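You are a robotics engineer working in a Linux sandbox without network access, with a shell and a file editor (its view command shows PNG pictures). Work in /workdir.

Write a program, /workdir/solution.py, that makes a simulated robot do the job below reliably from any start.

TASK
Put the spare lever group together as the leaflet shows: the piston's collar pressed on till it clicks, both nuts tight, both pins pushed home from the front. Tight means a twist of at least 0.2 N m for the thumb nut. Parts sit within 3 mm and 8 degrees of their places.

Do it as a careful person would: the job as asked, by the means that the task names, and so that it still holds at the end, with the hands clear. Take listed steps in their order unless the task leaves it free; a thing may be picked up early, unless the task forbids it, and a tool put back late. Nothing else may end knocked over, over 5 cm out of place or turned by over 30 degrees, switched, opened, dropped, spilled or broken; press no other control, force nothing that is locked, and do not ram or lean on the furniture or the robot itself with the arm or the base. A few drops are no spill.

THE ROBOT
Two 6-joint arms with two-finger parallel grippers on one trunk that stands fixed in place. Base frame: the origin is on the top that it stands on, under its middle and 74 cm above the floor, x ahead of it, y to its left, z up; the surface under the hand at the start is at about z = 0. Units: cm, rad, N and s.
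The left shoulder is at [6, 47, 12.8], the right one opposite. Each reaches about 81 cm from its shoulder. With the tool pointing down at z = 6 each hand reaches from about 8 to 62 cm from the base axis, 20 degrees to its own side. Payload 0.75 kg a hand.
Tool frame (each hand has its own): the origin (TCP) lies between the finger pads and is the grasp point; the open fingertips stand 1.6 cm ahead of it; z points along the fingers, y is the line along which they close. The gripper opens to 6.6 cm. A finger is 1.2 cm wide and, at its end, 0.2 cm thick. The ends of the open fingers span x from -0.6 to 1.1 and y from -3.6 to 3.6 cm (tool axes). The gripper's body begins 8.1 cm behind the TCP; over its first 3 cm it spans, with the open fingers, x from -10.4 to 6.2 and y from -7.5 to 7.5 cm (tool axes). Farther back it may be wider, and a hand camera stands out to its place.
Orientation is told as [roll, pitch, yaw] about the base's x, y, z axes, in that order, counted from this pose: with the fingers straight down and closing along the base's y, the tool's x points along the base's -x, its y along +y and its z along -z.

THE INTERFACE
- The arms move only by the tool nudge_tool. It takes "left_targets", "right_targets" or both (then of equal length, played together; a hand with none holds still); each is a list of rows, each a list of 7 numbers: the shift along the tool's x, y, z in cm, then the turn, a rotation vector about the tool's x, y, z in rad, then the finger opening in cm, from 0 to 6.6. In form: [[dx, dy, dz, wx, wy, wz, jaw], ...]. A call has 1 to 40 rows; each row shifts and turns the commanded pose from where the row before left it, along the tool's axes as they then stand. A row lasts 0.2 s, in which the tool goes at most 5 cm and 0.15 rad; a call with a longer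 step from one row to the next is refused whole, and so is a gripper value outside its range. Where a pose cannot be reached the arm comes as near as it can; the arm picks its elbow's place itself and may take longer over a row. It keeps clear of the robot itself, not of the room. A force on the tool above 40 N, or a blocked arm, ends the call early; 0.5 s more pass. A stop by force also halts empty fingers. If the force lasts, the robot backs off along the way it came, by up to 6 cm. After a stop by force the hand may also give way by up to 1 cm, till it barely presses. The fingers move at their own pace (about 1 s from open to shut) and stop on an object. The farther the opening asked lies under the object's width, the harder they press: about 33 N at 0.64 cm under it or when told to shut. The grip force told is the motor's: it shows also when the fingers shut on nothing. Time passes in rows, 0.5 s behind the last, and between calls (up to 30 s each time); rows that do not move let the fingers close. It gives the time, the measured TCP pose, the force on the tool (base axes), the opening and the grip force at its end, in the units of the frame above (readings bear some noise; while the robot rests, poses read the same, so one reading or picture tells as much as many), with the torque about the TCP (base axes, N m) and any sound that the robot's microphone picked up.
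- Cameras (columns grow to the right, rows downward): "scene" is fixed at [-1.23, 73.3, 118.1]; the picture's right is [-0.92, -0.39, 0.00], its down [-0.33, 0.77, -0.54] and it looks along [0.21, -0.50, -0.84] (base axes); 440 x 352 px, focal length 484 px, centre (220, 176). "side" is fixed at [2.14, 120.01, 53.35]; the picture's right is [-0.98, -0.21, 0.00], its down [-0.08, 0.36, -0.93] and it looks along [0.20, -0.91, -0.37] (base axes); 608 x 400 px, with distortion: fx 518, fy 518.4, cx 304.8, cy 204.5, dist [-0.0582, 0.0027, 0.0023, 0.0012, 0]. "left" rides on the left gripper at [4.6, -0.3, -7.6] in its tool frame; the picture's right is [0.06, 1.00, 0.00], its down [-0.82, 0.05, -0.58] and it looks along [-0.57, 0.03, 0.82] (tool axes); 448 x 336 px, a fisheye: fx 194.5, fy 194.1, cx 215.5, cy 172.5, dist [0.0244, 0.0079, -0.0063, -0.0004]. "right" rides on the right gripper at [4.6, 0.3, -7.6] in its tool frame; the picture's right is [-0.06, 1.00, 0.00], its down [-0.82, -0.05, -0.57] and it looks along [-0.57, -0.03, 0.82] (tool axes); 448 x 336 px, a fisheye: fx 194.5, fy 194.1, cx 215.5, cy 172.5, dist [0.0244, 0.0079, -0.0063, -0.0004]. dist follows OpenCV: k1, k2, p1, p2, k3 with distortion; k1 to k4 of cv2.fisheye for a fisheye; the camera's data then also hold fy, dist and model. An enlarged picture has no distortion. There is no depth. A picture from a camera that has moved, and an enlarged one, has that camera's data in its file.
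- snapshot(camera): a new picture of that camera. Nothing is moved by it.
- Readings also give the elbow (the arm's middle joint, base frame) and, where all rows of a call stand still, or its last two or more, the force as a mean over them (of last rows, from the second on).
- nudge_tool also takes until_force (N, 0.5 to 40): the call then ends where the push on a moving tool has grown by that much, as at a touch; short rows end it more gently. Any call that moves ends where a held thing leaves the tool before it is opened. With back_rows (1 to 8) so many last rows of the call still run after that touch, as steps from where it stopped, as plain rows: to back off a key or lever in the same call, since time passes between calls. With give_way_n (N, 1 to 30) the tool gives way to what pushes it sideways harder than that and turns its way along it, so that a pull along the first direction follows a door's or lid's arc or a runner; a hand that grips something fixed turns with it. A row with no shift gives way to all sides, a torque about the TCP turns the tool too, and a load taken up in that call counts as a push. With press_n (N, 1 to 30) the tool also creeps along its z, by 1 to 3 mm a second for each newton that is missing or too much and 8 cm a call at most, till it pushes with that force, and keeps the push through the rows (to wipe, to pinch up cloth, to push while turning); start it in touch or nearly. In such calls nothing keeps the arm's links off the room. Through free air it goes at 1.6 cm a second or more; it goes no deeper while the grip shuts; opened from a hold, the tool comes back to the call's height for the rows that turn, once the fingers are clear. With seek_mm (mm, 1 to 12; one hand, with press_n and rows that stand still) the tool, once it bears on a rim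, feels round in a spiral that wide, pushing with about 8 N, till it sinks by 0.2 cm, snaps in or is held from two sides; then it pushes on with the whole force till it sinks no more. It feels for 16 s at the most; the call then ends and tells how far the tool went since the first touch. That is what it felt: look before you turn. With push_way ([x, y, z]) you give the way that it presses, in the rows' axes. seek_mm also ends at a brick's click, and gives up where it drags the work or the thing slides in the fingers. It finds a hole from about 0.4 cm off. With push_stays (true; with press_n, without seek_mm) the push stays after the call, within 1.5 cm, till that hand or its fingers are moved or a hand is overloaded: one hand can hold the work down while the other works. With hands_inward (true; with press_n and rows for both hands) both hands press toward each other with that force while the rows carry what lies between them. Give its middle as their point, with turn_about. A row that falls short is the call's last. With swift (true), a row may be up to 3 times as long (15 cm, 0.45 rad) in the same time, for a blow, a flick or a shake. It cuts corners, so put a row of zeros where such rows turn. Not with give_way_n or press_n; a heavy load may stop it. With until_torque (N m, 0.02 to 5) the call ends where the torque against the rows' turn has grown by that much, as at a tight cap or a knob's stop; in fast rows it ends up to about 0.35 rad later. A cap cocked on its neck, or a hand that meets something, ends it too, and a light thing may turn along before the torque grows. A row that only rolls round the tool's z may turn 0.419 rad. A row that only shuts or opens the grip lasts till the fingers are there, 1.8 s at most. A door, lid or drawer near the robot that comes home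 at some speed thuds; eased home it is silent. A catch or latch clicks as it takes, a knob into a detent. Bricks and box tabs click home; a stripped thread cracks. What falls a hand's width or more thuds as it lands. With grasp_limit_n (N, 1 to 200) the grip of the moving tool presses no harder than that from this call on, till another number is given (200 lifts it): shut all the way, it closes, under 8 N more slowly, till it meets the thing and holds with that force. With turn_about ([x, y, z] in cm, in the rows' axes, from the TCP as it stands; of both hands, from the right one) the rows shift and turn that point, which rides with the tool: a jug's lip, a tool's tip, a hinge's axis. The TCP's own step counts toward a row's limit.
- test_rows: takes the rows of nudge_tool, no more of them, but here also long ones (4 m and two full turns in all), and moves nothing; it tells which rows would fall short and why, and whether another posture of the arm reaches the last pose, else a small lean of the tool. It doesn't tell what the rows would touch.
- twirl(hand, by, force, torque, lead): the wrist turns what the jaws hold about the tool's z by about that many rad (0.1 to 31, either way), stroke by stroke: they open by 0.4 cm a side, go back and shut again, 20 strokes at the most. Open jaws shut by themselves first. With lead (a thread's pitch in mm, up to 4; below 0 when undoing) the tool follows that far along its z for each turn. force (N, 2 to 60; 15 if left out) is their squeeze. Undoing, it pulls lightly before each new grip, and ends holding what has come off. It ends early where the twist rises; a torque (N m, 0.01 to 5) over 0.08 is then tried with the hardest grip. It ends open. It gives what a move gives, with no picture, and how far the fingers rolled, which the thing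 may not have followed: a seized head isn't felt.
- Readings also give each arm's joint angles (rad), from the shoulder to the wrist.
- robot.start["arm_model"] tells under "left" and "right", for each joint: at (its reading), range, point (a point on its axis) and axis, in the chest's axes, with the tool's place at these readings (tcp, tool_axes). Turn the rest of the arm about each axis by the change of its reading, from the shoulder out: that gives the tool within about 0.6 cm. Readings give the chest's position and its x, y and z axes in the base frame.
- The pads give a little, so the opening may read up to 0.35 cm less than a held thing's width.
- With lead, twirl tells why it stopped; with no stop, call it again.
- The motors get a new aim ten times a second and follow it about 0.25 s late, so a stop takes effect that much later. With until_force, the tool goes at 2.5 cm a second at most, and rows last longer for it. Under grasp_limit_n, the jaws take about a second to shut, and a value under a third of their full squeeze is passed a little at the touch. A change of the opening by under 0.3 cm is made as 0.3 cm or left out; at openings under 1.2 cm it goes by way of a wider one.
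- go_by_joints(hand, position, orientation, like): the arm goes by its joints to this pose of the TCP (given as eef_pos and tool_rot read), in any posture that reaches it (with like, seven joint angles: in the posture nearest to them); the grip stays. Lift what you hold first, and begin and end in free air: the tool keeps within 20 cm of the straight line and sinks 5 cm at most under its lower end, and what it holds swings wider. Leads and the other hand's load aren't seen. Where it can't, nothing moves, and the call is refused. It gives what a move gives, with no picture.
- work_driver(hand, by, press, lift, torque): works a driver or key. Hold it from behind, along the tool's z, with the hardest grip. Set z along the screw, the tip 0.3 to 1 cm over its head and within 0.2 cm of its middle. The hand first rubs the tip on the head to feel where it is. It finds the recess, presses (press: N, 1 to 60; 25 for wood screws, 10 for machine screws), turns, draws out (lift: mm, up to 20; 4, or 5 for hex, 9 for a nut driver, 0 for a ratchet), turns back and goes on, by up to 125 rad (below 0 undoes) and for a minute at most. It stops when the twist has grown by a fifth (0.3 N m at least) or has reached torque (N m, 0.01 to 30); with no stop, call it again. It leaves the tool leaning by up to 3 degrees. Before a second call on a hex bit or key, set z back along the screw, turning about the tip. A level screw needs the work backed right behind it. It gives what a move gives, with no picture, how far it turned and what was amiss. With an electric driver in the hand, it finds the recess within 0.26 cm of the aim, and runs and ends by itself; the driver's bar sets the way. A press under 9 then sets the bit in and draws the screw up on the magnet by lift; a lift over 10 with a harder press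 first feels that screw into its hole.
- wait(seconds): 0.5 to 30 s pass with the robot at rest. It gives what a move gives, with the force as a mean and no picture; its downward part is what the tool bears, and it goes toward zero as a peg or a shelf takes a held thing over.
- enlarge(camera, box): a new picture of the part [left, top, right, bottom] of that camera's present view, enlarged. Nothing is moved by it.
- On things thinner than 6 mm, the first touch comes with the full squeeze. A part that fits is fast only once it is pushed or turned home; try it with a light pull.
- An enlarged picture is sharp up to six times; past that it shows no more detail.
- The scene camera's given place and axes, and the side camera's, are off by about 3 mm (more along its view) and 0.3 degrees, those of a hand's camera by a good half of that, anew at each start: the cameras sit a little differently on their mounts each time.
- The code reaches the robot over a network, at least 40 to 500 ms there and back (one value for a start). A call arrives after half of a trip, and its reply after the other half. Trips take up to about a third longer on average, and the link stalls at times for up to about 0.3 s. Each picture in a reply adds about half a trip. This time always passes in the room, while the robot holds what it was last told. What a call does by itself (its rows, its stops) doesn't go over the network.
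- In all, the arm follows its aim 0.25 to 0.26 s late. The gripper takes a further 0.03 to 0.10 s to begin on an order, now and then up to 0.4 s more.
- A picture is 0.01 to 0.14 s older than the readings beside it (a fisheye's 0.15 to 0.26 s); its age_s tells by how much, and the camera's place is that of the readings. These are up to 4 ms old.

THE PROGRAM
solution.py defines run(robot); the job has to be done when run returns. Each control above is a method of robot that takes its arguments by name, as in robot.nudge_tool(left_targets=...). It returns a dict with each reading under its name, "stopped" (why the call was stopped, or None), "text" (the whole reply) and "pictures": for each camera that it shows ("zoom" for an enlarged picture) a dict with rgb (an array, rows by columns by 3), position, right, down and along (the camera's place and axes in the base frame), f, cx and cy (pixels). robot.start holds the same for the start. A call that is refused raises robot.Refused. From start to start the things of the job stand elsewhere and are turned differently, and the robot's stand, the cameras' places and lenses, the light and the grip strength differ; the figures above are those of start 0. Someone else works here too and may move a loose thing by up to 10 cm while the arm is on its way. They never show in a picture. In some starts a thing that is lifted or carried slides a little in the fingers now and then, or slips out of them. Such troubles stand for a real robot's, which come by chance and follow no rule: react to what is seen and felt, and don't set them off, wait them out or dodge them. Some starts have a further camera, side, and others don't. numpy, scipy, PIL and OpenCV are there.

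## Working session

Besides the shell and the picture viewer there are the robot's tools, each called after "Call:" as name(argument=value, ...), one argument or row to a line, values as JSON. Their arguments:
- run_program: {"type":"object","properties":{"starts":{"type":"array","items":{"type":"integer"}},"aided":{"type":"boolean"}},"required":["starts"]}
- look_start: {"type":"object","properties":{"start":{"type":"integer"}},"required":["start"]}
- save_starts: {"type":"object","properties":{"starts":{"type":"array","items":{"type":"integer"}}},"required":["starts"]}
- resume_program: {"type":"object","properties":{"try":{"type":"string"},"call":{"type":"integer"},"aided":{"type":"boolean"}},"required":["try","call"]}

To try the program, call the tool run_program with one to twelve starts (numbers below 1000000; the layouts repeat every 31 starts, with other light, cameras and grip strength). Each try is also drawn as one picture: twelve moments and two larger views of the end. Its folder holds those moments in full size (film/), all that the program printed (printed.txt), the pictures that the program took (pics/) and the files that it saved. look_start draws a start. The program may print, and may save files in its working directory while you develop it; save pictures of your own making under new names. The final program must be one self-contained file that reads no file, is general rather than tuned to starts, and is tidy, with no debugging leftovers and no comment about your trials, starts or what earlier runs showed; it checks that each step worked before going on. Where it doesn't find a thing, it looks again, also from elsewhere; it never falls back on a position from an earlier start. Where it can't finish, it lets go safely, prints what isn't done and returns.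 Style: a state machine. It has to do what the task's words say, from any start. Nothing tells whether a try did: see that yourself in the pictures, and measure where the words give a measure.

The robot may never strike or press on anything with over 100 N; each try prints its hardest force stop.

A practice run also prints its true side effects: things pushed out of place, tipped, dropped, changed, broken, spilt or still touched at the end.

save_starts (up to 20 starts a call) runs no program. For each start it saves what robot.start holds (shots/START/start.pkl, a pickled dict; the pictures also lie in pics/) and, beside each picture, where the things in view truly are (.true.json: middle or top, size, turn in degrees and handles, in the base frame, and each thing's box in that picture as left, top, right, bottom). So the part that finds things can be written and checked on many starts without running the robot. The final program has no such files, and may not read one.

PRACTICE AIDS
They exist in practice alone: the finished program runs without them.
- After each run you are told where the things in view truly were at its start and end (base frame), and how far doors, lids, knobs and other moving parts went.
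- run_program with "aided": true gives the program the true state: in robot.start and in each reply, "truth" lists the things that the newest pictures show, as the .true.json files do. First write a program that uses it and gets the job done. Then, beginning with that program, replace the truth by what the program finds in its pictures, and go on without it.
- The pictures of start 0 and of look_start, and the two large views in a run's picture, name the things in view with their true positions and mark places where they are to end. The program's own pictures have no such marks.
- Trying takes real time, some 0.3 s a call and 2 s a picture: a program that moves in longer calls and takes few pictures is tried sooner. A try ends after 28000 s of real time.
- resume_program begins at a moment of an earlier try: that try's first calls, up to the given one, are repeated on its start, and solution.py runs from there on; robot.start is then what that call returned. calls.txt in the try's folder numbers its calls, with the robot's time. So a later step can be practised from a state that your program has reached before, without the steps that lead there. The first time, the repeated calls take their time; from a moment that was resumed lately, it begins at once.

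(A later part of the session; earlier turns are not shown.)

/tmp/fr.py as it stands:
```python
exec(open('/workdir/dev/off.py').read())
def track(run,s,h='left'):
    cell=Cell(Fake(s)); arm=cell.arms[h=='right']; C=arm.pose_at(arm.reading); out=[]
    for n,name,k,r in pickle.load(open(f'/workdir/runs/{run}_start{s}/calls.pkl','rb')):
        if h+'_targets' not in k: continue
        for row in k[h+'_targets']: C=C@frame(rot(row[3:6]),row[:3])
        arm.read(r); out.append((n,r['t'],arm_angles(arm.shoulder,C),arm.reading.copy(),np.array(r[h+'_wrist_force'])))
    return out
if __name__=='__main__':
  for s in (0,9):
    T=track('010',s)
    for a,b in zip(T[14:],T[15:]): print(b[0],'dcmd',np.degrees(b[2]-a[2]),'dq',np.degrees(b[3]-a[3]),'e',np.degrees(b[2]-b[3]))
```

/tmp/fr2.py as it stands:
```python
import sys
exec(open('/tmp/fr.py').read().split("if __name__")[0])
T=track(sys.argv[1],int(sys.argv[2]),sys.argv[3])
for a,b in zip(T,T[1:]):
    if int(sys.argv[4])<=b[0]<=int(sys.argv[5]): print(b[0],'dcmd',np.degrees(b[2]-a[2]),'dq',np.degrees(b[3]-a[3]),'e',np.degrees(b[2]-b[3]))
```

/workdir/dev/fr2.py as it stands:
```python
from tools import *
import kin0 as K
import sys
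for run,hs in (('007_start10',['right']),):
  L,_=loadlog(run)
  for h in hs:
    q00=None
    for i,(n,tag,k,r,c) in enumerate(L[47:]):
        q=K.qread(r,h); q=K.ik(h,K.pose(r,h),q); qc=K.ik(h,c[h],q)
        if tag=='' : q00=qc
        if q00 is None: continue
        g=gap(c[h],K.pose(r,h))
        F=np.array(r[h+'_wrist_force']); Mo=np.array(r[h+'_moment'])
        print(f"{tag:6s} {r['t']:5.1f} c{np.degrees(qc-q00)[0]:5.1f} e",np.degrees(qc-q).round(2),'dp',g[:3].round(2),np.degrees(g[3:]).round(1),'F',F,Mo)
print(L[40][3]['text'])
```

```bash
cd /workdir && cut -c1-200 runs/012_start0/log.txt | sed -n 1,140p
```

```text
   1    1.4  . nudge l 4  pos [34.84  6.87 24.16] F [ 1.6 -3.1  2.7] M [ 0.12  0.19 -0.03] w 6.59 0.0 
   2    1.4    fingers left score 0.98 mount [-0.01  0.14 -0.03 -0.03 -0.   -0.03] sd [0.04 0.05 0.04]
   3    3.5  . nudge l 4  pos [34.84  6.86 24.14] F [ 2.8 -3.6  3.4] M [0.12 0.19 0.  ] w 3.0 0.1 
   4    3.5    fingers left score 0.97 mount [-0.    0.13 -0.05 -0.05 -0.   -0.06] sd [0.04 0.04 0.04]
   5    5.3  . nudge l 4  pos [34.87  6.88 23.95] F [ 5.2 -7.8  5.1] M [ 0.12  0.2  -0.03] w 1.2 0.0 
   6    5.3    fingers left score 0.94 mount [ 0.01  0.13 -0.06 -0.08 -0.02 -0.09] sd [0.04 0.04 0.04]
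   7    7.6  . nudge l 4  pos [34.82  6.91 24.25] F [ 0.  -0.5  1.1] M [ 0.02  0.1  -0.03] w 6.57 0.1 
   8    7.6    see liner OK score 0.70 n 687 chi 1.0 off [-0.48 -0.75 -0.06] [ 1.6 -1.  -0. ] sd 2.09 err [ 0.02 -0.    0.  ] tilt 0.0/0 yaw 58.0/58.0 cpu 0.3
   8    7.6  left [-0.58  0.02  0.09  1.77 -0.2  -0.58]
   9    9.5  . nudge r 4  pos [ 32.27 -26.53  29.34] F [ 0.8  0.  -0.3] M [0.03 0.04 0.02] w 6.59 0.1 
  10    9.5    fingers right score 0.98 mount [ 0.09  0.06 -0.12  0.02 -0.   -0.01] sd [0.04 0.05 0.04]
  11   11.6  . nudge r 4  pos [ 32.28 -26.54  29.34] F [-0.4  0.6  0.5] M [-0.06 -0.01 -0.04] w 3.0 0.1 
  12   11.6    fingers right score 0.96 mount [ 0.1   0.06 -0.13  0.03 -0.01 -0.01] sd [0.04 0.04 0.04]
  13   13.4  . nudge r 4  pos [ 32.26 -26.52  29.35] F [-0.4  0.4 -0.5] M [-0.07 -0.02  0.  ] w 1.2 0.1 
  14   13.4    fingers right score 0.89 mount [ 0.11  0.07 -0.15  0.06 -0.04  0.02] sd [0.04 0.04 0.04]
  15   15.7  . nudge r 4  pos [ 32.28 -26.54  29.36] F [-0.1 -1.6 -2.2] M [ 0.13 -0.07  0.03] w 6.55 0.0 
  16   15.7    see parts board OK score 0.69 n 396 chi 9.0 off [ 1.11 -1.12 -0.91] [ 2.8 -1.2  6.2] sd 2.16 err [ 0.   -0.02  0.  ] tilt 0.0/0 yaw -64.1/-63.0 cpu 0.4
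  17   15.7    see liner NONE
  17   15.7  right [ 1.78  0.15 -0.08 -3.7  -0.49 -3.62]
  17   15.7  PLAN liner left cost 0.10 grip 0.07 direct True cpu 0.2
  17   15.7  take(liner,_)
  17   15.7   park(right)
  17   15.7    travel(right,_)
  18   20.6     . nudge r 17  pos [ 21.6  -46.43  32.15] F [4.1 1.  4.5] M [-0.1  -0.19 -0.09] w 6.55 0.1 
  19   21.5   . nudge l 1  pos [34.83  6.9  24.2 ] F [-0.3  0.2  0.2] M [ 0.04  0.07 -0.02] w 6.57 0.1 
  19   21.5   travel(left,_)
  20   24.9    . nudge l 14  pos [45.68 15.95 16.91] F [11.2 -8.   2.4] M [0.15 0.2  0.01] w 6.57 0.1 
  21   26.1    . nudge l 3  pos [47.19 14.76 14.15] F [-7.3  6.7 -1.1] M [ 0.11  0.2  -0.04] w 6.57 0.1 
  22   26.1     see liner OK score 0.71 n 593 chi 0.8 off [ 0.14 -0.03 -0.09] [-0.  -0.2  0. ] sd 0.26 err [0.03 0.06 0.  ] tilt 0.0/0 yaw 58.0/58.0 cpu 0.2
  23   28.9   . nudge l 9  pos [47.34 14.9   8.7 ] F [ 0.2 -2.   2.4] M [ 0.21  0.17 -0.04] w 6.57 0.1 
  23   28.9     settled across 0.09 along -0.16 turn 0.1 band [0.13 1.   0.45 0.15 0.3  0.15]
  24   28.9     see liner OK score 0.68 n 638 chi 0.5 off [ 0.01 -0.04  0.  ] [ 0.  -0.1 -0.1] sd 0.12 err [0.02 0.08 0.  ] tilt 0.0/0 yaw 58.0/58.0 cpu 0.2
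  24   28.9     settled across 0.02 along -0.17 turn 0.1 band [0.13 1.   0.45 0.15 0.3  0.15]
  24   28.9   ease(left,_,0.90)
  25   30.2    . nudge l 2  pos [47.26 14.95  7.84] F [ 0.8 -1.9  2.8] M [0.18 0.16 0.01] w 6.57 0.1 
  26   31.2    . nudge l 2  pos [47.45 15.05  6.63] F [-0.6  0.3  3. ] M [0.07 0.23 0.05] w 6.57 0.1 
  26   31.2    -> -0.26
  27   32.2   . nudge l 2  pos [47.54 14.86  7.  ] F [-10.    5.7  -0.9] M [-0.08 -0.21  0.02] w 6.57 0.0 
  28   33.3   . nudge l 2  pos [47.46 14.89  6.95] F [-7.7  5.5  0.3] M [-0.1  -0.12 -0.02] w 6.57 0.1 
  28   33.3     settled across 0.06 along 0.06 turn 0.7 band [0.13 1.   0.34 0.13 0.23 0.1 ]
  29   34.8   . nudge l 1 {'grasp_limit_n': 200} pos [47.47 14.88  6.95] F [-0.8 -0.6  4.8] M [ 0.13  0.16 -0.03] w 5.83 32.9 
  30   36.2   . nudge l 4  pos [47.39 14.94 10.  ] F [ 0.4  1.1 -5.5] M [-0.16 -0.14 -0.02] w 5.83 32.3 
  31   36.2     see liner OK score 0.60 n 635 chi 0.5 off [ 0.04  0.05 -0.  ] [-0. -0. -0.] sd 0.14 err [ 0.01  0.08 -0.02] tilt 0.4/0 yaw 58.1/58.0 cpu 0.2
  31   36.2  bring(left,_,_)
  31   36.2   park(right)
  31   36.2   travel(left,_)
  32   39.1    . nudge l 9  pos [42.27 18.55 23.09] F [ 2.7 -1.9 -1.9] M [-0.17 -0.18 -0.05] w 5.83 33.2 
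  33   42.9    . nudge l 16  pos [26.82  1.92 23.95] F [-4.2 11.  -6.5] M [-0.25 -0.07 -0.03] w 5.83 32.5 
  34   42.9     see liner OK score 0.63 n 555 chi 0.3 off [0.02 0.01 0.  ] [-0.1  0.   0. ] sd 0.07 err [0.04 0.26 0.21] tilt 0.5/1 yaw 58.8/59.0 cpu 0.2
  34   42.9     see group head OK score 0.82 n 350 chi 10.5 off [ 0.13  0.1  -0.29] [ 0.1 -0.2  0.4] sd 0.25 err [-0.01  0.08  0.02] tilt 0.1/0 yaw 89.0/89.0 cpu 0.3
  35   46.8   . nudge l 13  pos [27.16  1.64 16.49] F [  5.6 -11.8   1.5] M [0.25 0.03 0.01] w 5.83 32.6 
  36   47.8   . nudge l 2  pos [27.15  1.77 16.87] F [  5.8 -12.6   1.8] M [ 0.03  0.03 -0.04] w 5.83 32.3 
  36   47.8     settled across 0.03 along 0.04 turn 0.3 band [0.13 1.11 0.34 0.13 0.23 0.1 ]
  37   47.8     see liner OK score 0.61 n 515 chi 0.1 off [ 0.01  0.   -0.  ] [0. 0. 0.] sd 0.07 err [ 0.01  0.18 -0.15] tilt 0.0/0 yaw 59.2/59.0 cpu 0.3
  37   47.8     see group head OK score 0.71 n 373 chi 1.9 off [-0.   -0.02 -0.02] [-0.1 -0.2 -0. ] sd 0.08 err [0.01 0.09 0.02] tilt 0.1/0 yaw 88.8/89.0 cpu 0.1
  38   49.4   . nudge l 2  pos [27.11  1.81 16.83] F [  5.3 -11.1   2. ] M [ 0.18  0.02 -0.02] w 5.81 32.2 
  38   49.4     settled across 0.06 along 0.18 turn 0.4 band [0.07 1.11 0.34 0.13 0.23 0.1 ]
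  38   49.4   ease(left,_,0.35,_)
  39   50.4    . nudge l 2  pos [27.11  1.8  16.33] F [  5.2 -12.2   1.4] M [0.27 0.05 0.04] w 5.81 32.8 
  40   51.4    . nudge l 2  pos [27.1   1.83 16.34] F [ 2.6 -6.2 -1.5] M [-0.22 -0.12  0.  ] w 5.81 32.2 
  41   52.4    . nudge l 2  pos [27.06  1.88 16.14] F [ 4.8 -9.1  1.8] M [ 0.23  0.06 -0.03] w 5.81 32.6 
  42   53.4    . nudge l 2  pos [27.1   1.84 15.57] F [  4.2 -11.7   3. ] M [ 0.12  0.18 -0.01] w 5.81 32.5 
  42   53.4    -> -0.08
  42   53.4   ease(left,_,0.80,_)
  43   54.4    . nudge l 2  pos [27.09  1.84 15.1 ] F [  4.  -10.3   1.7] M [ 0.17  0.17 -0.03] w 5.81 32.8 
  44   55.5    . nudge l 2  pos [27.07  1.87 13.92] F [  4.2 -12.    1.8] M [0.15 0.16 0.04] w 5.81 32.4 
  45   56.5    . nudge l 2  pos [27.09  1.9  13.61] F [  4.  -12.2   1.5] M [ 0.14  0.15 -0.02] w 5.81 32.4 
  46   57.5    . nudge l 2  pos [27.05  1.89 12.97] F [  4.  -12.1   1. ] M [0.11 0.11 0.01] w 5.81 32.5 
  47   58.5    . nudge l 2  pos [27.04  1.9  12.24] F [  4.5 -14.5   2.4] M [0.12 0.17 0.06] w 5.81 31.9 
  48   59.5    . nudge l 2  pos [27.08  1.89 11.56] F [  4.9 -16.5   3.2] M [0.12 0.23 0.01] w 5.81 32.5 
  49   60.6    . nudge l 2  pos [27.04  1.82 11.2 ] F [-4.   2.4  0. ] M [-0.34 -0.12 -0.02] w 5.81 32.2 
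  49   60.6    -> -0.17
  49   60.6  let_go(left,_,_,_)
  50   62.6   . nudge l 3 {'grasp_limit_n': 200} pos [27.04  1.82 11.18] F [ 1.7 -1.5  0.6] M [ 0.17  0.01 -0.03] w 6.59 0.1 
  50   62.6   withdraw(left,_,_)
  51   64.0    . nudge l 4  pos [27.21  2.27 14.45] F [ 0.3 -0.8 -4.4] M [-0.17 -0.14 -0.01] w 6.59 0.0 
  52   64.0    see group head OK score 0.70 n 441 chi 0.3 off [-0.02  0.   -0.02] [-0.  -0.1 -0. ] sd 0.08 err [0.02 0.09 0.02] tilt 0.1/0 yaw 88.8/89.0 cpu 0.2
  52   64.0    see liner OK score 0.68 n 295 chi 0.9 off [-0.05  0.07 -0.04] [-0.1  0.1  0.1] sd 0.23 err [ 0.01  0.17 -0.11] tilt 0.1/0 yaw 58.8/59.0 cpu 0.0
  52   64.0  CHECKPOINT 0 52
  52   64.0  PLAN piston left cost 0.07 grip 0.00 direct True cpu 0.0
  52   64.0  take(piston,_)
  52   64.0   park(right)
  53   65.8   . nudge l 1  pos [27.23  2.23 14.58] F [-0.5 -0.6 -4.4] M [-0.12 -0.18  0.03] w 2.24 0.1 
  53   65.8   travel(left,_)
  54   66.8    . nudge l 2  pos [26.71  3.32 17.24] F [ 0.6 -1.  -3.7] M [-0.15 -0.15  0.  ] w 2.24 0.1 
  55   72.5    . nudge l 25  pos [42.53 34.52 19.99] F [ 9.2 -3.3  1.8] M [0.08 0.01 0.02] w 2.24 0.1 
  56   72.5     see piston OK score 0.79 n 722 chi 3.8 off [ 0.06 -0.23 -0.04] [-0.   0.3 -0.7] sd 0.24 err [ 0.13  0.11 -0.01] tilt 0.1/0 yaw -103.5/-104.0 cpu 0.3
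  57   75.0   . nudge l 7  pos [42.71 34.44 15.24] F [ 0.8 -0.7  4.5] M [-0.02  0.19  0.05] w 2.24 0.1 
  57   75.0     settled across 0.09 along -0.07 turn 0.4 band [0.08 1.04 0.34 0.12 0.26 0.17]
  58   75.0     see piston OK score 0.74 n 666 chi 0.7 off [ 0.   -0.02  0.03] [-0.1 -0.1  0.1] sd 0.12 err [ 0.15  0.11 -0.01] tilt 0.1/0 yaw -103.6/-104.0 cpu 0.2
  59   76.4   . nudge l 2  pos [42.71 34.41 15.13] F [1.  0.1 4. ] M [ 0.01  0.24 -0.02] w 2.24 0.1 
  59   76.4     settled across 0.08 along -0.15 turn 0.2 band [0.08 0.63 0.34 0.12 0.26 0.17]
  59   76.4   ease(left,_,0.90)
  60   77.4    . nudge l 2  pos [42.66 34.37 14.4 ] F [0.7 0.2 3.2] M [-0.02  0.23 -0.02] w 2.24 0.1 
  61   78.4    . nudge l 2  pos [42.74 34.36 13.78] F [ 0.7 -0.3  3.3] M [ 0.02  0.25 -0.02] w 2.24 0.1 
  62   79.4    . nudge l 2  pos [42.69 34.42 12.87] F [-1.6  1.4  1.8] M [0.   0.1  0.05] w 2.24 0.1 
  62   79.4    -> -0.10
  62   79.4     settled across 0.10 along -0.10 turn 0.5 band [0.08 0.63 0.34 0.12 0.26 0.17]
  63   80.7   . nudge l 1 {'grasp_limit_n': 200} pos [42.73 34.44 12.78] F [0.8 0.6 6.3] M [0.1  0.09 0.01] w 0.8 32.7 
  64   82.0   . nudge l 4  pos [42.61 34.47 15.65] F [ 2.1  1.  -7.7] M [-0.06 -0.22  0.  ] w 0.8 32.9 
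  65   82.0     see piston OK score 0.76 n 564 chi 1.0 off [-0.05  0.01  0.08] [-0.   0.   0.2] sd 0.14 err [0.2  0.05 0.  ] tilt 1.1/1 yaw -104.1/-104.0 cpu 0.3
  65   82.0  bring(left,_,_)
  65   82.0   park(right)
  65   82.0   travel(left,_)
  66   85.0    . nudge l 9  pos [32.65 37.82 28.3 ] F [ 5.7 -1.6 -2.5] M [-0.02 -0.24  0.04] w 0.8 33.2 
  67   90.8    . nudge l 26  pos [26.35  2.49 28.91] F [ -5.8  14.8 -12.1] M [-0.2  -0.06 -0.03] w 0.8 32.8 
  68   90.8     see piston OK score 0.77 n 465 chi 0.0 off [-0.01 -0.   -0.  ] [ 0.  0. -0.] sd 0.08 err [0.11 0.08 0.12] tilt 3.9/4 yaw -91.7/-92.0 cpu 0.3
  68   90.8     see group head OK score 0.82 n 301 chi 2.7 off [ 0.15  0.14 -0.03] [-0.2  0.1 -0. ] sd 0.15 err [0.02 0.03 0.03] tilt 0.1/0 yaw 88.7/89.0 cpu 0.1
  69   94.2   . nudge l 11  pos [26.84  1.61 22.35] F [  5.9 -12.4   2.5] M [0.26 0.03 0.02] w 0.8 33.1 
  70   95.2   . nudge l 2  pos [27.04  1.88 22.51] F [  8.9 -18.3   2.8] M [0.21 0.04 0.06] w 0.8 32.5 
  70   95.2     settled across 0.06 along -0.49 turn 0.6 band [0.15 0.76 0.29 0.19 0.17 0.09]
  71   95.2     see piston OK score 0.79 n 441 chi 0.1 off [-0.   -0.01 -0.01] [ 0.1 -0.   0. ] sd 0.07 err [-0.02  0.07  0.04] tilt 0.6/1 yaw -91.6/-92.0 cpu 0.3
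  71   95.2     see group head OK score 0.81 n 391 chi 1.0 off [ 0.03  0.04 -0.01] [-0.1  0.  -0. ] sd 0.07 err [0.01 0.04 0.03] tilt 0.1/0 yaw 88.7/89.0 cpu 0.1
  72   96.8   . nudge l 2  pos [26.88  1.89 22.79] F [  8.4 -17.6   2.8] M [ 0.2   0.06 -0.01] w 0.8 32.7 
  73   97.9   . nudge l 2  pos [27.13  2.02 22.81] F [ 1.8 -5.7 -4.7] M [-0.03  0.11 -0.05] w 0.8 32.9 
  74   98.9   . nudge l 2  pos [26.99  1.84 23.09] F [  6.8 -15.1   1.2] M [0.22 0.   0.06] w 0.8 33.0 
  75   99.9   . nudge l 2  pos [26.99  1.99 22.77] F [  7.  -15.9   2.5] M [0.07 0.13 0.01] w 0.8 32.9 
  76  100.9   . nudge l 2  pos [27.02  1.96 22.86] F [-1.   2.7 -9. ] M [-0.24 -0.03  0.03] w 0.8 32.7 
  76  100.9     settled across 0.03 along 0.03 turn 0.2 band [0.09 0.76 0.14 0.08 0.17 0.1 ]
  76  100.9   ease(left,_,0.35,_)
  77  101.9    . nudge l 2  pos [27.03  1.91 22.35] F [  7.1 -16.8   2.8] M [0.19 0.16 0.01] w 0.8 32.7 
  78  102.9    . nudge l 2  pos [27.02  1.94 22.27] F [  7.5 -16.5   3.7] M [0.2  0.14 0.02] w 0.8 32.9 
  79  104.0    . nudge l 2  pos [27.01  1.86 21.84] F [  7.  -15.6   2.1] M [0.18 0.22 0.  ] w 0.8 33.5 
  79  104.0    -> 0.01
  79  104.0   ease(left,_,0.80,_)
  80  105.0    . nudge l 2  pos [27.02  1.82 21.38] F [  4.7 -13.7   3. ] M [ 0.19  0.28 -0.02] w 0.8 33.0 
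  81  106.0    . nudge l 2  pos [27.06  1.78 19.74] F [  8.  -15.7   1.2] M [ 0.21  0.05 -0.03] w 0.8 33.2 
  82  107.0    . nudge l 2  pos [27.02  1.88 19.33] F [  7.2 -15.9   0.8] M [0.21 0.06 0.  ] w 0.8 32.7 
  83  108.0    . nudge l 2  pos [27.01  1.9  18.6 ] F [  6.5 -14.7   0.2] M [ 0.13  0.26 -0.04] w 0.8 32.8 
  84  109.0    . nudge l 2  pos [27.02  1.85 17.74] F [  6.2 -14.7   0. ] M [0.23 0.27 0.05] w 0.8 33.0 
  85  110.0    . nudge l 2  pos [27.02  1.83 16.9 ] F [  6.5 -14.6  -0.8] M [ 0.13  0.24 -0.01] w 0.8 33.0 
  86  111.1    . nudge l 2  pos [27.    1.83 16.28] F [  5.9 -12.7   0.3] M [0.25 0.27 0.01] w 0.8 33.1 
  87  112.1    . nudge l 2  pos [27.01  1.84 16.06] F [  4.5 -12.7  -0.5] M [0.22 0.3  0.02] w 0.8 33.1 
  87  112.1    -> -0.03
  87  112.1  let_go(left,_,_,_)
  88  113.5   . nudge l 3 {'grasp_limit_n': 200} pos [27.1   1.86 16.41] F [  4.5 -11.8   2.7] M [ 0.14  0.14 -0.03] w 1.6 0.0 
  88  113.5   withdraw(left,_,_)
  89  115.1    . nudge l 5  pos [27.11  2.1  22.3 ] F [-6.9 12.2 -6.1] M [-0.2  -0.09  0.01] w 1.6 0.0 
  90  115.1    see group head OK score 0.80 n 503 chi 0.5 off [-0.01  0.01  0.04] [-0. -0. -0.] sd 0.09 err [0.01 0.04 0.03] tilt 0.1/0 yaw 88.7/89.0 cpu 0.2
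  90  115.1    see piston OK score 0.77 n 309 chi 2.7 off [ 0.1   0.05 -0.05] [-0.1  0.1 -0.2] sd 0.25 err [-0.13  0.14  0.09] tilt 0.2/0 yaw -91.1/-91.0 cpu 0.1
```

View /tmp/leaf4.png

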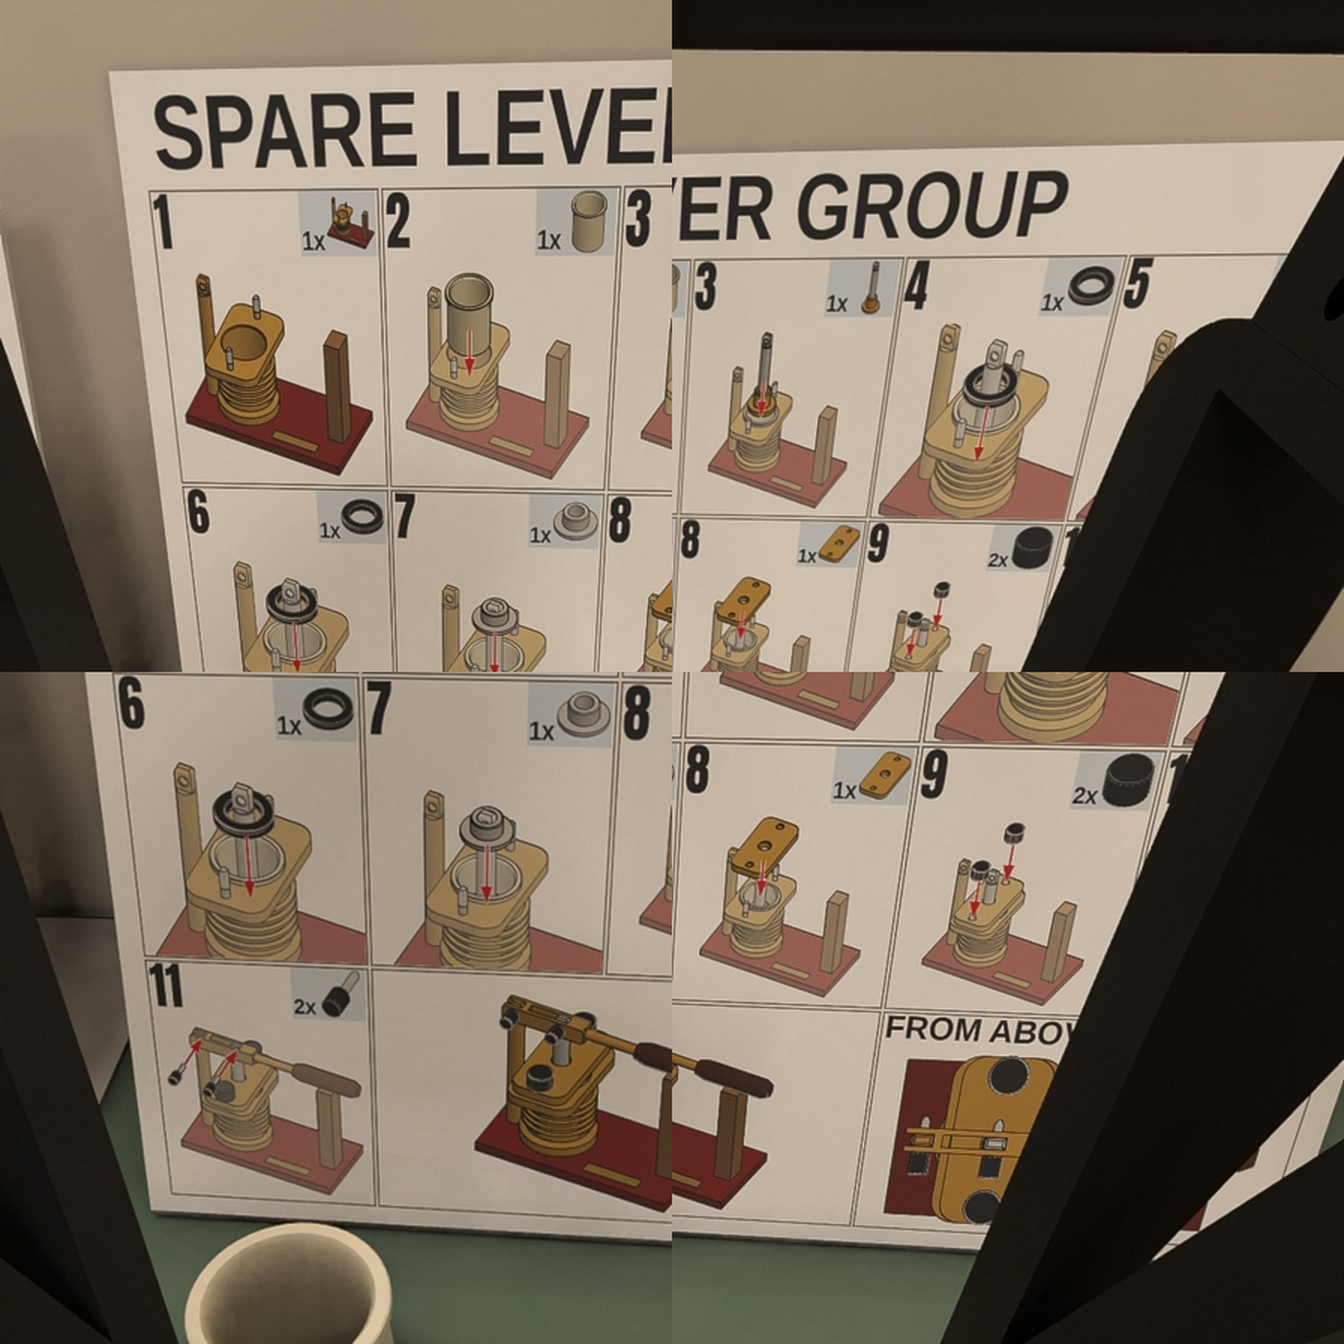

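```bash
cd /workdir && cut -c1-200 runs/012_start0/log.txt | sed -n 141,200p; python3 - <<'E'
import pickle
C=pickle.load(open('/workdir/runs/012_start0/calls.pkl','rb'))
print(C[20][3].keys())
E
```

```text
  90  115.1  CHECKPOINT 1 90
  90  115.1  PLAN seal left cost 0.66 grip 0.00 direct True cpu 0.3
  90  115.1  take(seal,_)
  90  115.1   park(right)
  91  118.2   . nudge l 1  pos [27.13  2.09 22.29] F [ 3.3 -6.1  3. ] M [ 0.22  0.07 -0.01] w 6.16 0.0 
  91  118.2   travel(left,_)
  92  123.2    . nudge l 22  pos [16.11 37.24 17.17] F [ 3.9 -3.4  4.4] M [ 0.1   0.26 -0.01] w 6.16 0.2 
  93  125.9    . nudge l 10  pos [22.99 30.97  7.29] F [-4.1  4.7 -0.2] M [ 0.13  0.22 -0.01] w 6.16 0.0 
  94  125.9     see seal OK score 0.75 n 900 chi 4.7 off [ 0.01 -0.22  0.05] [-0.1  0.1  0. ] sd 0.22 err [ 0.02 -0.04 -0.01] tilt 0.0/0 yaw -112.0/-112.0 cpu 0.2
  95  128.3   . nudge l 7  pos [23.33 30.75  3.35] F [ 0.7 -1.3  5. ] M [0.22 0.14 0.  ] w 6.16 0.0 
  95  128.3     settled across 0.26 along 0.19 turn 0.4 band [0.08 0.76 0.14 0.05 0.17 0.1 ]
  96  128.3     see seal OK score 0.65 n 900 chi 0.8 off [-0.04 -0.01  0.01] [-0.4 -0.  -0. ] sd 0.11 err [-0.   -0.07 -0.01] tilt 0.0/0 yaw -112.0/-112.0 cpu 0.2
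  97  129.7   . nudge l 2  pos [23.27 30.86  3.19] F [-0.1 -0.3  3.7] M [-0.07 -0.04  0.02] w 6.16 0.1 
  98  130.7   . nudge l 2  pos [23.2  30.93  3.12] F [ 1.1 -0.1  2.4] M [-0.19 -0.16  0.05] w 6.16 0.0 
  98  130.7     settled across 0.06 along -0.03 turn 0.2 band [0.1  0.76 0.14 0.06 0.17 0.1 ]
  98  130.7   ease(left,_,0.90)
  99  131.7    . nudge l 2  pos [22.93 31.06  2.48] F [-0.5  2.   3.4] M [0.13 0.16 0.  ] w 6.16 0.0 
 100  132.7    . nudge l 2  pos [23.17 30.98  1.91] F [ 0.  -0.5  4. ] M [ 0.18  0.17 -0.04] w 6.16 0.1 
 100  132.7    -> 0.00
 100  132.7     settled across 0.05 along 0.00 turn 0.3 band [0.1  0.76 0.14 0.06 0.17 0.1 ]
 101  134.6   . nudge l 1 {'grasp_limit_n': 5.0} pos [23.08 31.07  1.74] F [ 0.1 -0.9  2.5] M [ 0.11  0.1  -0.03] w 4.45 3.4 
 102  135.8   . nudge l 3  pos [22.86 31.26  4.24] F [ 0.7 -0.1 -6.6] M [-0.13 -0.16  0.02] w 4.43 3.1 
 103  135.8     see seal REJECTED score 0.41 n 900 chi 15.9 off [-0.02 -0.06  0.47] [-5.2 -0.2 -0.7] sd 0.14 err [ 0.11 -0.05 -0.02] tilt 0.2/0 yaw -111.9/-113.0 cpu 0.3
 104  135.8     see seal REJECTED score 0.42 n 896 chi 1.7 off [-0.02 -0.06  0.47] [-5.3 -0.7  0.1] sd 0.42 err [ 0.12 -0.06 -0.01] tilt 0.2/0 yaw -111.9/-113.0 cpu 0.3
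 104  135.8  Traceback (most recent call last):
  File "solution.py", line 1666, in run
    cell.take(thing,move)
    ~~~~~~~~~^^^^^^^^^^^^
  File "solution.py", line 1572, in g
    try: r=f(self,*a,**k)
           ~^^^^^^^^^^^^^
  File "solution.py", line 1452, in take
    self.look_at_load(arm)
    ~~~~~~~~~~~~~~~~~^^^^^
  File "solution.py", line 1408, in look_at_load
    raise Trouble(f"the {arm.held.kind.name} is not seen in the hand")
<run_path>.Trouble: the seal is not seen in the hand

dict_keys(['stopped', 't', 'left_eef_pos', 'left_tool_rot', 'left_wrist_force', 'left_moment', 'left_width', 'left_finger_force', 'left_joint angles', 'left_elbow', 'right_eef_pos', 'right_tool_rot', 'right_wrist_force', 'right_moment', 'right_width', 'right_finger_force', 'right_joint angles', 'right_elbow', "left joints allow a turn about the tool's z of", 'chest position', 'chest axes', 'truth'])
```

```bash
cd /workdir && python3 /tmp/fr2.py 012 0 left 35 100
```

```text
35 dcmd [  0.63  -2.76  15.66  -0.74 -14.57   0.72] dq [  0.24  -0.09  14.44  -0.07 -13.94   0.56] e [ 0.45 -1.32 -0.13 -0.69  0.09  0.23]
36 dcmd [ 0.   -0.57  0.28 -0.   -0.   -0.43] dq [ 0.22 -0.55  0.19 -0.41  0.05 -0.23] e [ 0.24 -1.33 -0.04 -0.28  0.04  0.03]
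38 dcmd [-0.   -0.    0.41 -0.19 -0.33  0.49] dq [-0.02 -0.03  0.11 -0.    0.03 -0.02] e [ 0.26 -1.31  0.26 -0.47 -0.32  0.54]
39 dcmd [-0.    0.    0.56 -0.   -0.61  0.1 ] dq [ 0.01 -0.    0.97 -0.05 -1.07  0.45] e [ 0.24 -1.31 -0.14 -0.41  0.14  0.19]
40 dcmd [ 0.    0.    0.    0.    0.   -0.41] dq [ 0.04 -0.08  0.11 -0.08 -0.04 -0.23] e [ 0.2  -1.23 -0.25 -0.33  0.19  0.  ]
41 dcmd [-0.   -0.01  0.88  0.23 -0.93  0.  ] dq [-0.01 -0.02  0.41 -0.01 -0.27 -0.01] e [ 0.21 -1.21  0.22 -0.09 -0.47  0.01]
42 dcmd [-0.    0.    0.95  0.16 -1.27  0.33] dq [-0.04 -0.16  1.39  0.14 -1.74 -0.01] e [ 0.25 -1.04 -0.22 -0.07 -0.01  0.35]
43 dcmd [-0.   -0.01  1.36 -0.   -1.49  0.  ] dq [-0.02  0.    0.91  0.02 -1.03 -0.11] e [ 0.27 -1.05  0.23 -0.09 -0.47  0.46]
44 dcmd [-0.    0.01  1.78 -0.   -1.99  0.16] dq [ 0.01 -0.05  2.39 -0.06 -2.74  0.11] e [ 0.26 -0.99 -0.38 -0.03  0.28  0.51]
45 dcmd [-0.   -0.01  0.87  0.11 -0.96  0.  ] dq [ 0.03 -0.02  0.64 -0.01 -0.73  0.06] e [ 0.22 -0.98 -0.15  0.09  0.05  0.45]
46 dcmd [ 0.   -0.01  1.63  0.07 -1.88  0.  ] dq [-0.08 -0.07  1.39  0.08 -1.72 -0.05] e [ 0.31 -0.92  0.09  0.07 -0.11  0.51]
47 dcmd [ 0.   -0.    1.74  0.17 -1.97  0.  ] dq [-0.03 -0.27  1.94  0.03 -2.47  0.04] e [ 0.34 -0.65 -0.11  0.22  0.39  0.47]
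48 dcmd [ 0.   -0.02  1.67  0.22 -1.73 -0.33] dq [-0.04 -0.05  1.48  0.19 -2.05  0.06] e [ 0.39 -0.62  0.08  0.25  0.7   0.09]
49 dcmd [ 0.25  4.28 -3.94 -0.64  4.36  0.32] dq [ 0.01  2.32 -3.33 -0.19  4.16  0.17] e [ 0.63  1.34 -0.52 -0.2   0.9   0.24]
50 dcmd [0. 0. 0. 0. 0. 0.] dq [ 0.    0.09 -0.11 -0.01  0.14 -0.  ] e [ 0.63  1.25 -0.41 -0.2   0.76  0.24]
51 dcmd [ 0.01 -3.31 -5.5  -0.02  6.72  0.06] dq [ 0.4  -0.96 -4.88  0.07  7.06  0.11] e [ 0.24 -1.1  -1.03 -0.29  0.42  0.18]
53 dcmd [0. 0. 0. 0. 0. 0.] dq [ 0.05 -0.11 -0.06 -0.12 -0.06  0.13] e [ 0.19 -0.99 -0.96 -0.17  0.48  0.05]
54 dcmd [ 0.01 -3.54  0.02 -0.    3.41  0.  ] dq [ 0.02 -2.96 -0.46  0.01  3.53 -0.03] e [ 0.18 -1.58 -0.48 -0.18  0.36  0.09]
55 dcmd [ 46.04 -15.22  17.38  -0.56   4.48  89.18] dq [ 46.71 -16.06  17.4   -1.46   4.2   89.71] e [-0.49 -0.74 -0.5   0.71  0.64 -0.43]
57 dcmd [-0.73  3.9   6.77  1.47 -8.52 -1.55] dq [-0.69  2.1   6.39  1.24 -7.89 -1.01] e [-0.53  1.06 -0.12  0.95  0.02 -0.97]
59 dcmd [-0.15  0.    0.11 -0.    0.   -0.26] dq [-0.04  0.03  0.18  0.   -0.27 -0.09] e [-0.64  1.04 -0.19  0.94  0.28 -1.14]
60 dcmd [ 0.01 -0.01  1.41  0.01 -1.88 -0.01] dq [-0.08  0.26  1.09 -0.01 -1.35 -0.03] e [-0.54  0.76  0.13  0.97 -0.25 -1.12]
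61 dcmd [ 0.02  0.42  0.83  0.25 -1.36 -0.19] dq [-0.06  0.44  0.63  0.16 -1.08 -0.64] e [-0.46  0.74  0.33  1.05 -0.53 -0.67]
62 dcmd [ 0.02  0.37  1.1   0.11 -1.64  0.69] dq [-0.07  0.23  1.49  0.24 -1.92  0.43] e [-0.38  0.88 -0.06  0.92 -0.25 -0.41]
63 dcmd [0. 0. 0. 0. 0. 0.] dq [ 0.04 -0.    0.18  0.01 -0.35  0.04] e [-0.42  0.88 -0.24  0.91  0.1  -0.45]
64 dcmd [-0.1  -3.   -5.63 -0.07  7.05  0.11] dq [ 0.03 -0.81 -4.57 -0.04  6.59  0.41] e [-0.55 -1.32 -1.3   0.87  0.56 -0.75]
66 dcmd [ -0.54 -20.59   0.2    0.01  20.42  -0.25] dq [  0.21 -21.24  -0.07  -0.03  20.11   0.19] e [-1.3  -0.66 -1.03  0.9   0.87 -1.2 ]
67 dcmd [-46.17  48.05 -65.27   0.19  14.68 -58.19] dq [-47.37  46.94 -65.68   1.1   15.48 -59.06] e [-0.1   0.45 -0.62 -0.01  0.07 -0.33]
69 dcmd [ 0.94 -2.38 14.7  -1.46 -9.77 -0.21] dq [ 0.44 -0.44 14.2  -0.87 -9.64 -0.75] e [ 0.4  -1.49 -0.12 -0.59 -0.06  0.21]
70 dcmd [ 0.29 -0.92  0.32 -0.01 -0.    0.95] dq [ 0.37 -0.56  0.66 -0.07 -0.22  0.99] e [ 0.33 -1.84 -0.46 -0.54  0.16  0.17]
72 dcmd [ 0.   -0.39  0.01 -0.35 -0.01 -0.48] dq [ 0.03 -0.34  0.04 -0.48  0.03 -0.04] e [ 0.3  -1.9  -0.49 -0.41  0.12 -0.28]
73 dcmd [ 0.    0.   -0.6   0.76  0.   -0.34] dq [ 0.07 -0.05  0.03  0.66 -0.01 -0.57] e [ 0.24 -1.84 -1.12 -0.3   0.14 -0.05]
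74 dcmd [ 0.    0.   -0.19 -0.64  0.    0.47] dq [-0.01 -0.2  -0.2  -0.57 -0.27  0.25] e [ 0.25 -1.64 -1.11 -0.38  0.42  0.17]
75 dcmd [-0.   -0.02  0.98  0.41 -0.02  0.01] dq [-0.03 -0.14  0.87  0.28 -0.22 -0.07] e [ 0.28 -1.52 -1.   -0.25  0.63  0.25]
76 dcmd [ 0.    0.    0.   -0.   -0.39 -0.  ] dq [ 0.04  0.09 -0.34 -0.06  0.14  0.02] e [ 0.24 -1.61 -0.67 -0.19  0.1   0.23]
77 dcmd [-0.   -0.01  0.96  0.   -0.55  0.  ] dq [-0.01 -0.02  1.04 -0.02 -0.81  0.13] e [ 0.25 -1.6  -0.75 -0.17  0.36  0.1 ]
78 dcmd [-0.   -0.01  0.35  0.   -0.32 -0.16] dq [-0.01 -0.34  0.73  0.05 -0.55 -0.05] e [ 0.26 -1.27 -1.13 -0.22  0.59 -0.01]
79 dcmd [-0.   -0.02  0.89  0.   -0.75  0.  ] dq [-0.01 -0.03  0.9  -0.1  -0.81  0.05] e [ 0.27 -1.25 -1.13 -0.12  0.65 -0.06]
80 dcmd [-0.   -0.04  1.67  0.   -1.34  0.  ] dq [-0.03 -0.06  1.    0.06 -0.84  0.01] e [ 0.29 -1.23 -0.46 -0.18  0.15 -0.06]
81 dcmd [ 0.18 -0.97  3.78 -0.2  -3.02 -0.02] dq [ 0.07 -0.02  3.22 -0.1  -2.56 -0.05] e [ 0.41 -2.18  0.1  -0.28 -0.31 -0.03]
82 dcmd [-0.   -1.18  2.69 -0.   -2.28  0.  ] dq [ 0.06 -1.29  2.95 -0.11 -2.51 -0.11] e [ 0.35 -2.07 -0.16 -0.17 -0.08  0.08]
83 dcmd [-0.   -0.    1.5   0.   -1.35  0.22] dq [-0.01 -0.21  1.75  0.03 -1.49  0.04] e [ 0.36 -1.87 -0.41 -0.2   0.07  0.26]
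84 dcmd [-0.   -0.01  1.68  0.   -1.61  0.  ] dq [-0.01 -0.03  1.7   0.   -1.67  0.04] e [ 0.37 -1.85 -0.43 -0.2   0.13  0.23]
85 dcmd [-0.   -0.01  1.61  0.16 -1.5   0.  ] dq [-0.03  0.04  1.53  0.05 -1.47  0.02] e [ 0.4  -1.9  -0.36 -0.1   0.1   0.21]
86 dcmd [-0.   -0.01  1.57  0.08 -1.52  0.  ] dq [-0.04 -0.18  1.49  0.05 -1.46  0.  ] e [ 0.43 -1.73 -0.28 -0.07  0.03  0.21]
87 dcmd [-0.   -0.    0.37  0.09 -0.32 -0.27] dq [ 0.03 -0.06  0.52 -0.03 -0.51 -0.07] e [ 0.41 -1.67 -0.42  0.05  0.22  0.01]
88 dcmd [0. 0. 0. 0. 0. 0.] dq [ 0.03 -0.41  0.02  0.17 -0.15 -0.14] e [ 0.37 -1.26 -0.44 -0.12  0.37  0.15]
89 dcmd [  0.02   2.32 -11.94   0.02  10.6    0.17] dq [  0.02   0.33 -11.87   0.24  10.7   -0.01] e [ 0.37  0.74 -0.51 -0.35  0.28  0.33]
91 dcmd [0. 0. 0. 0. 0. 0.] dq [ 0.05  0.02 -0.01 -0.08 -0.03 -0.02] e [ 0.32  0.72 -0.5  -0.27  0.31  0.36]
92 dcmd [ 23.23 -73.1   87.89  -0.65 -15.09 -31.14] dq [ 23.95 -73.16  87.69  -1.2  -14.99 -30.25] e [-0.39  0.78 -0.3   0.28  0.21 -0.53]
93 dcmd [ -1.35  30.15  -0.44   0.82 -26.83  -1.25] dq [ -1.72  29.78  -0.03   0.8  -26.93  -1.38] e [-0.03  1.15 -0.72  0.3   0.31 -0.41]
95 dcmd [  0.32   5.36   4.82  -0.26 -11.02  -0.23] dq [  0.19   5.45   4.04  -0.33 -10.88  -0.24] e [ 0.11  1.07  0.07  0.37  0.17 -0.4 ]
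97 dcmd [-0.28 -0.    0.42  0.28  0.   -0.19] dq [ 0.02  0.16  0.24  0.12 -0.22 -0.11] e [-0.2   0.91  0.25  0.53  0.4  -0.47]
98 dcmd [-0.1   0.    0.   -0.01  0.45  0.43] dq [-0.12  0.02  0.16  0.21 -0.05 -0.09] e [-0.18  0.89  0.09  0.31  0.9   0.05]
99 dcmd [-0.06  1.62  0.02  0.   -1.13 -0.  ] dq [-0.17  1.5   0.07 -0.06 -0.08  0.16] e [-0.06  1.01  0.04  0.38 -0.16 -0.11]
100 dcmd [ 0.36  0.48  1.22 -0.18 -3.04  0.19] dq [ 0.3   0.4   1.07 -0.19 -3.08  0.62] e [-0.    1.09  0.18  0.38 -0.12 -0.54]
```

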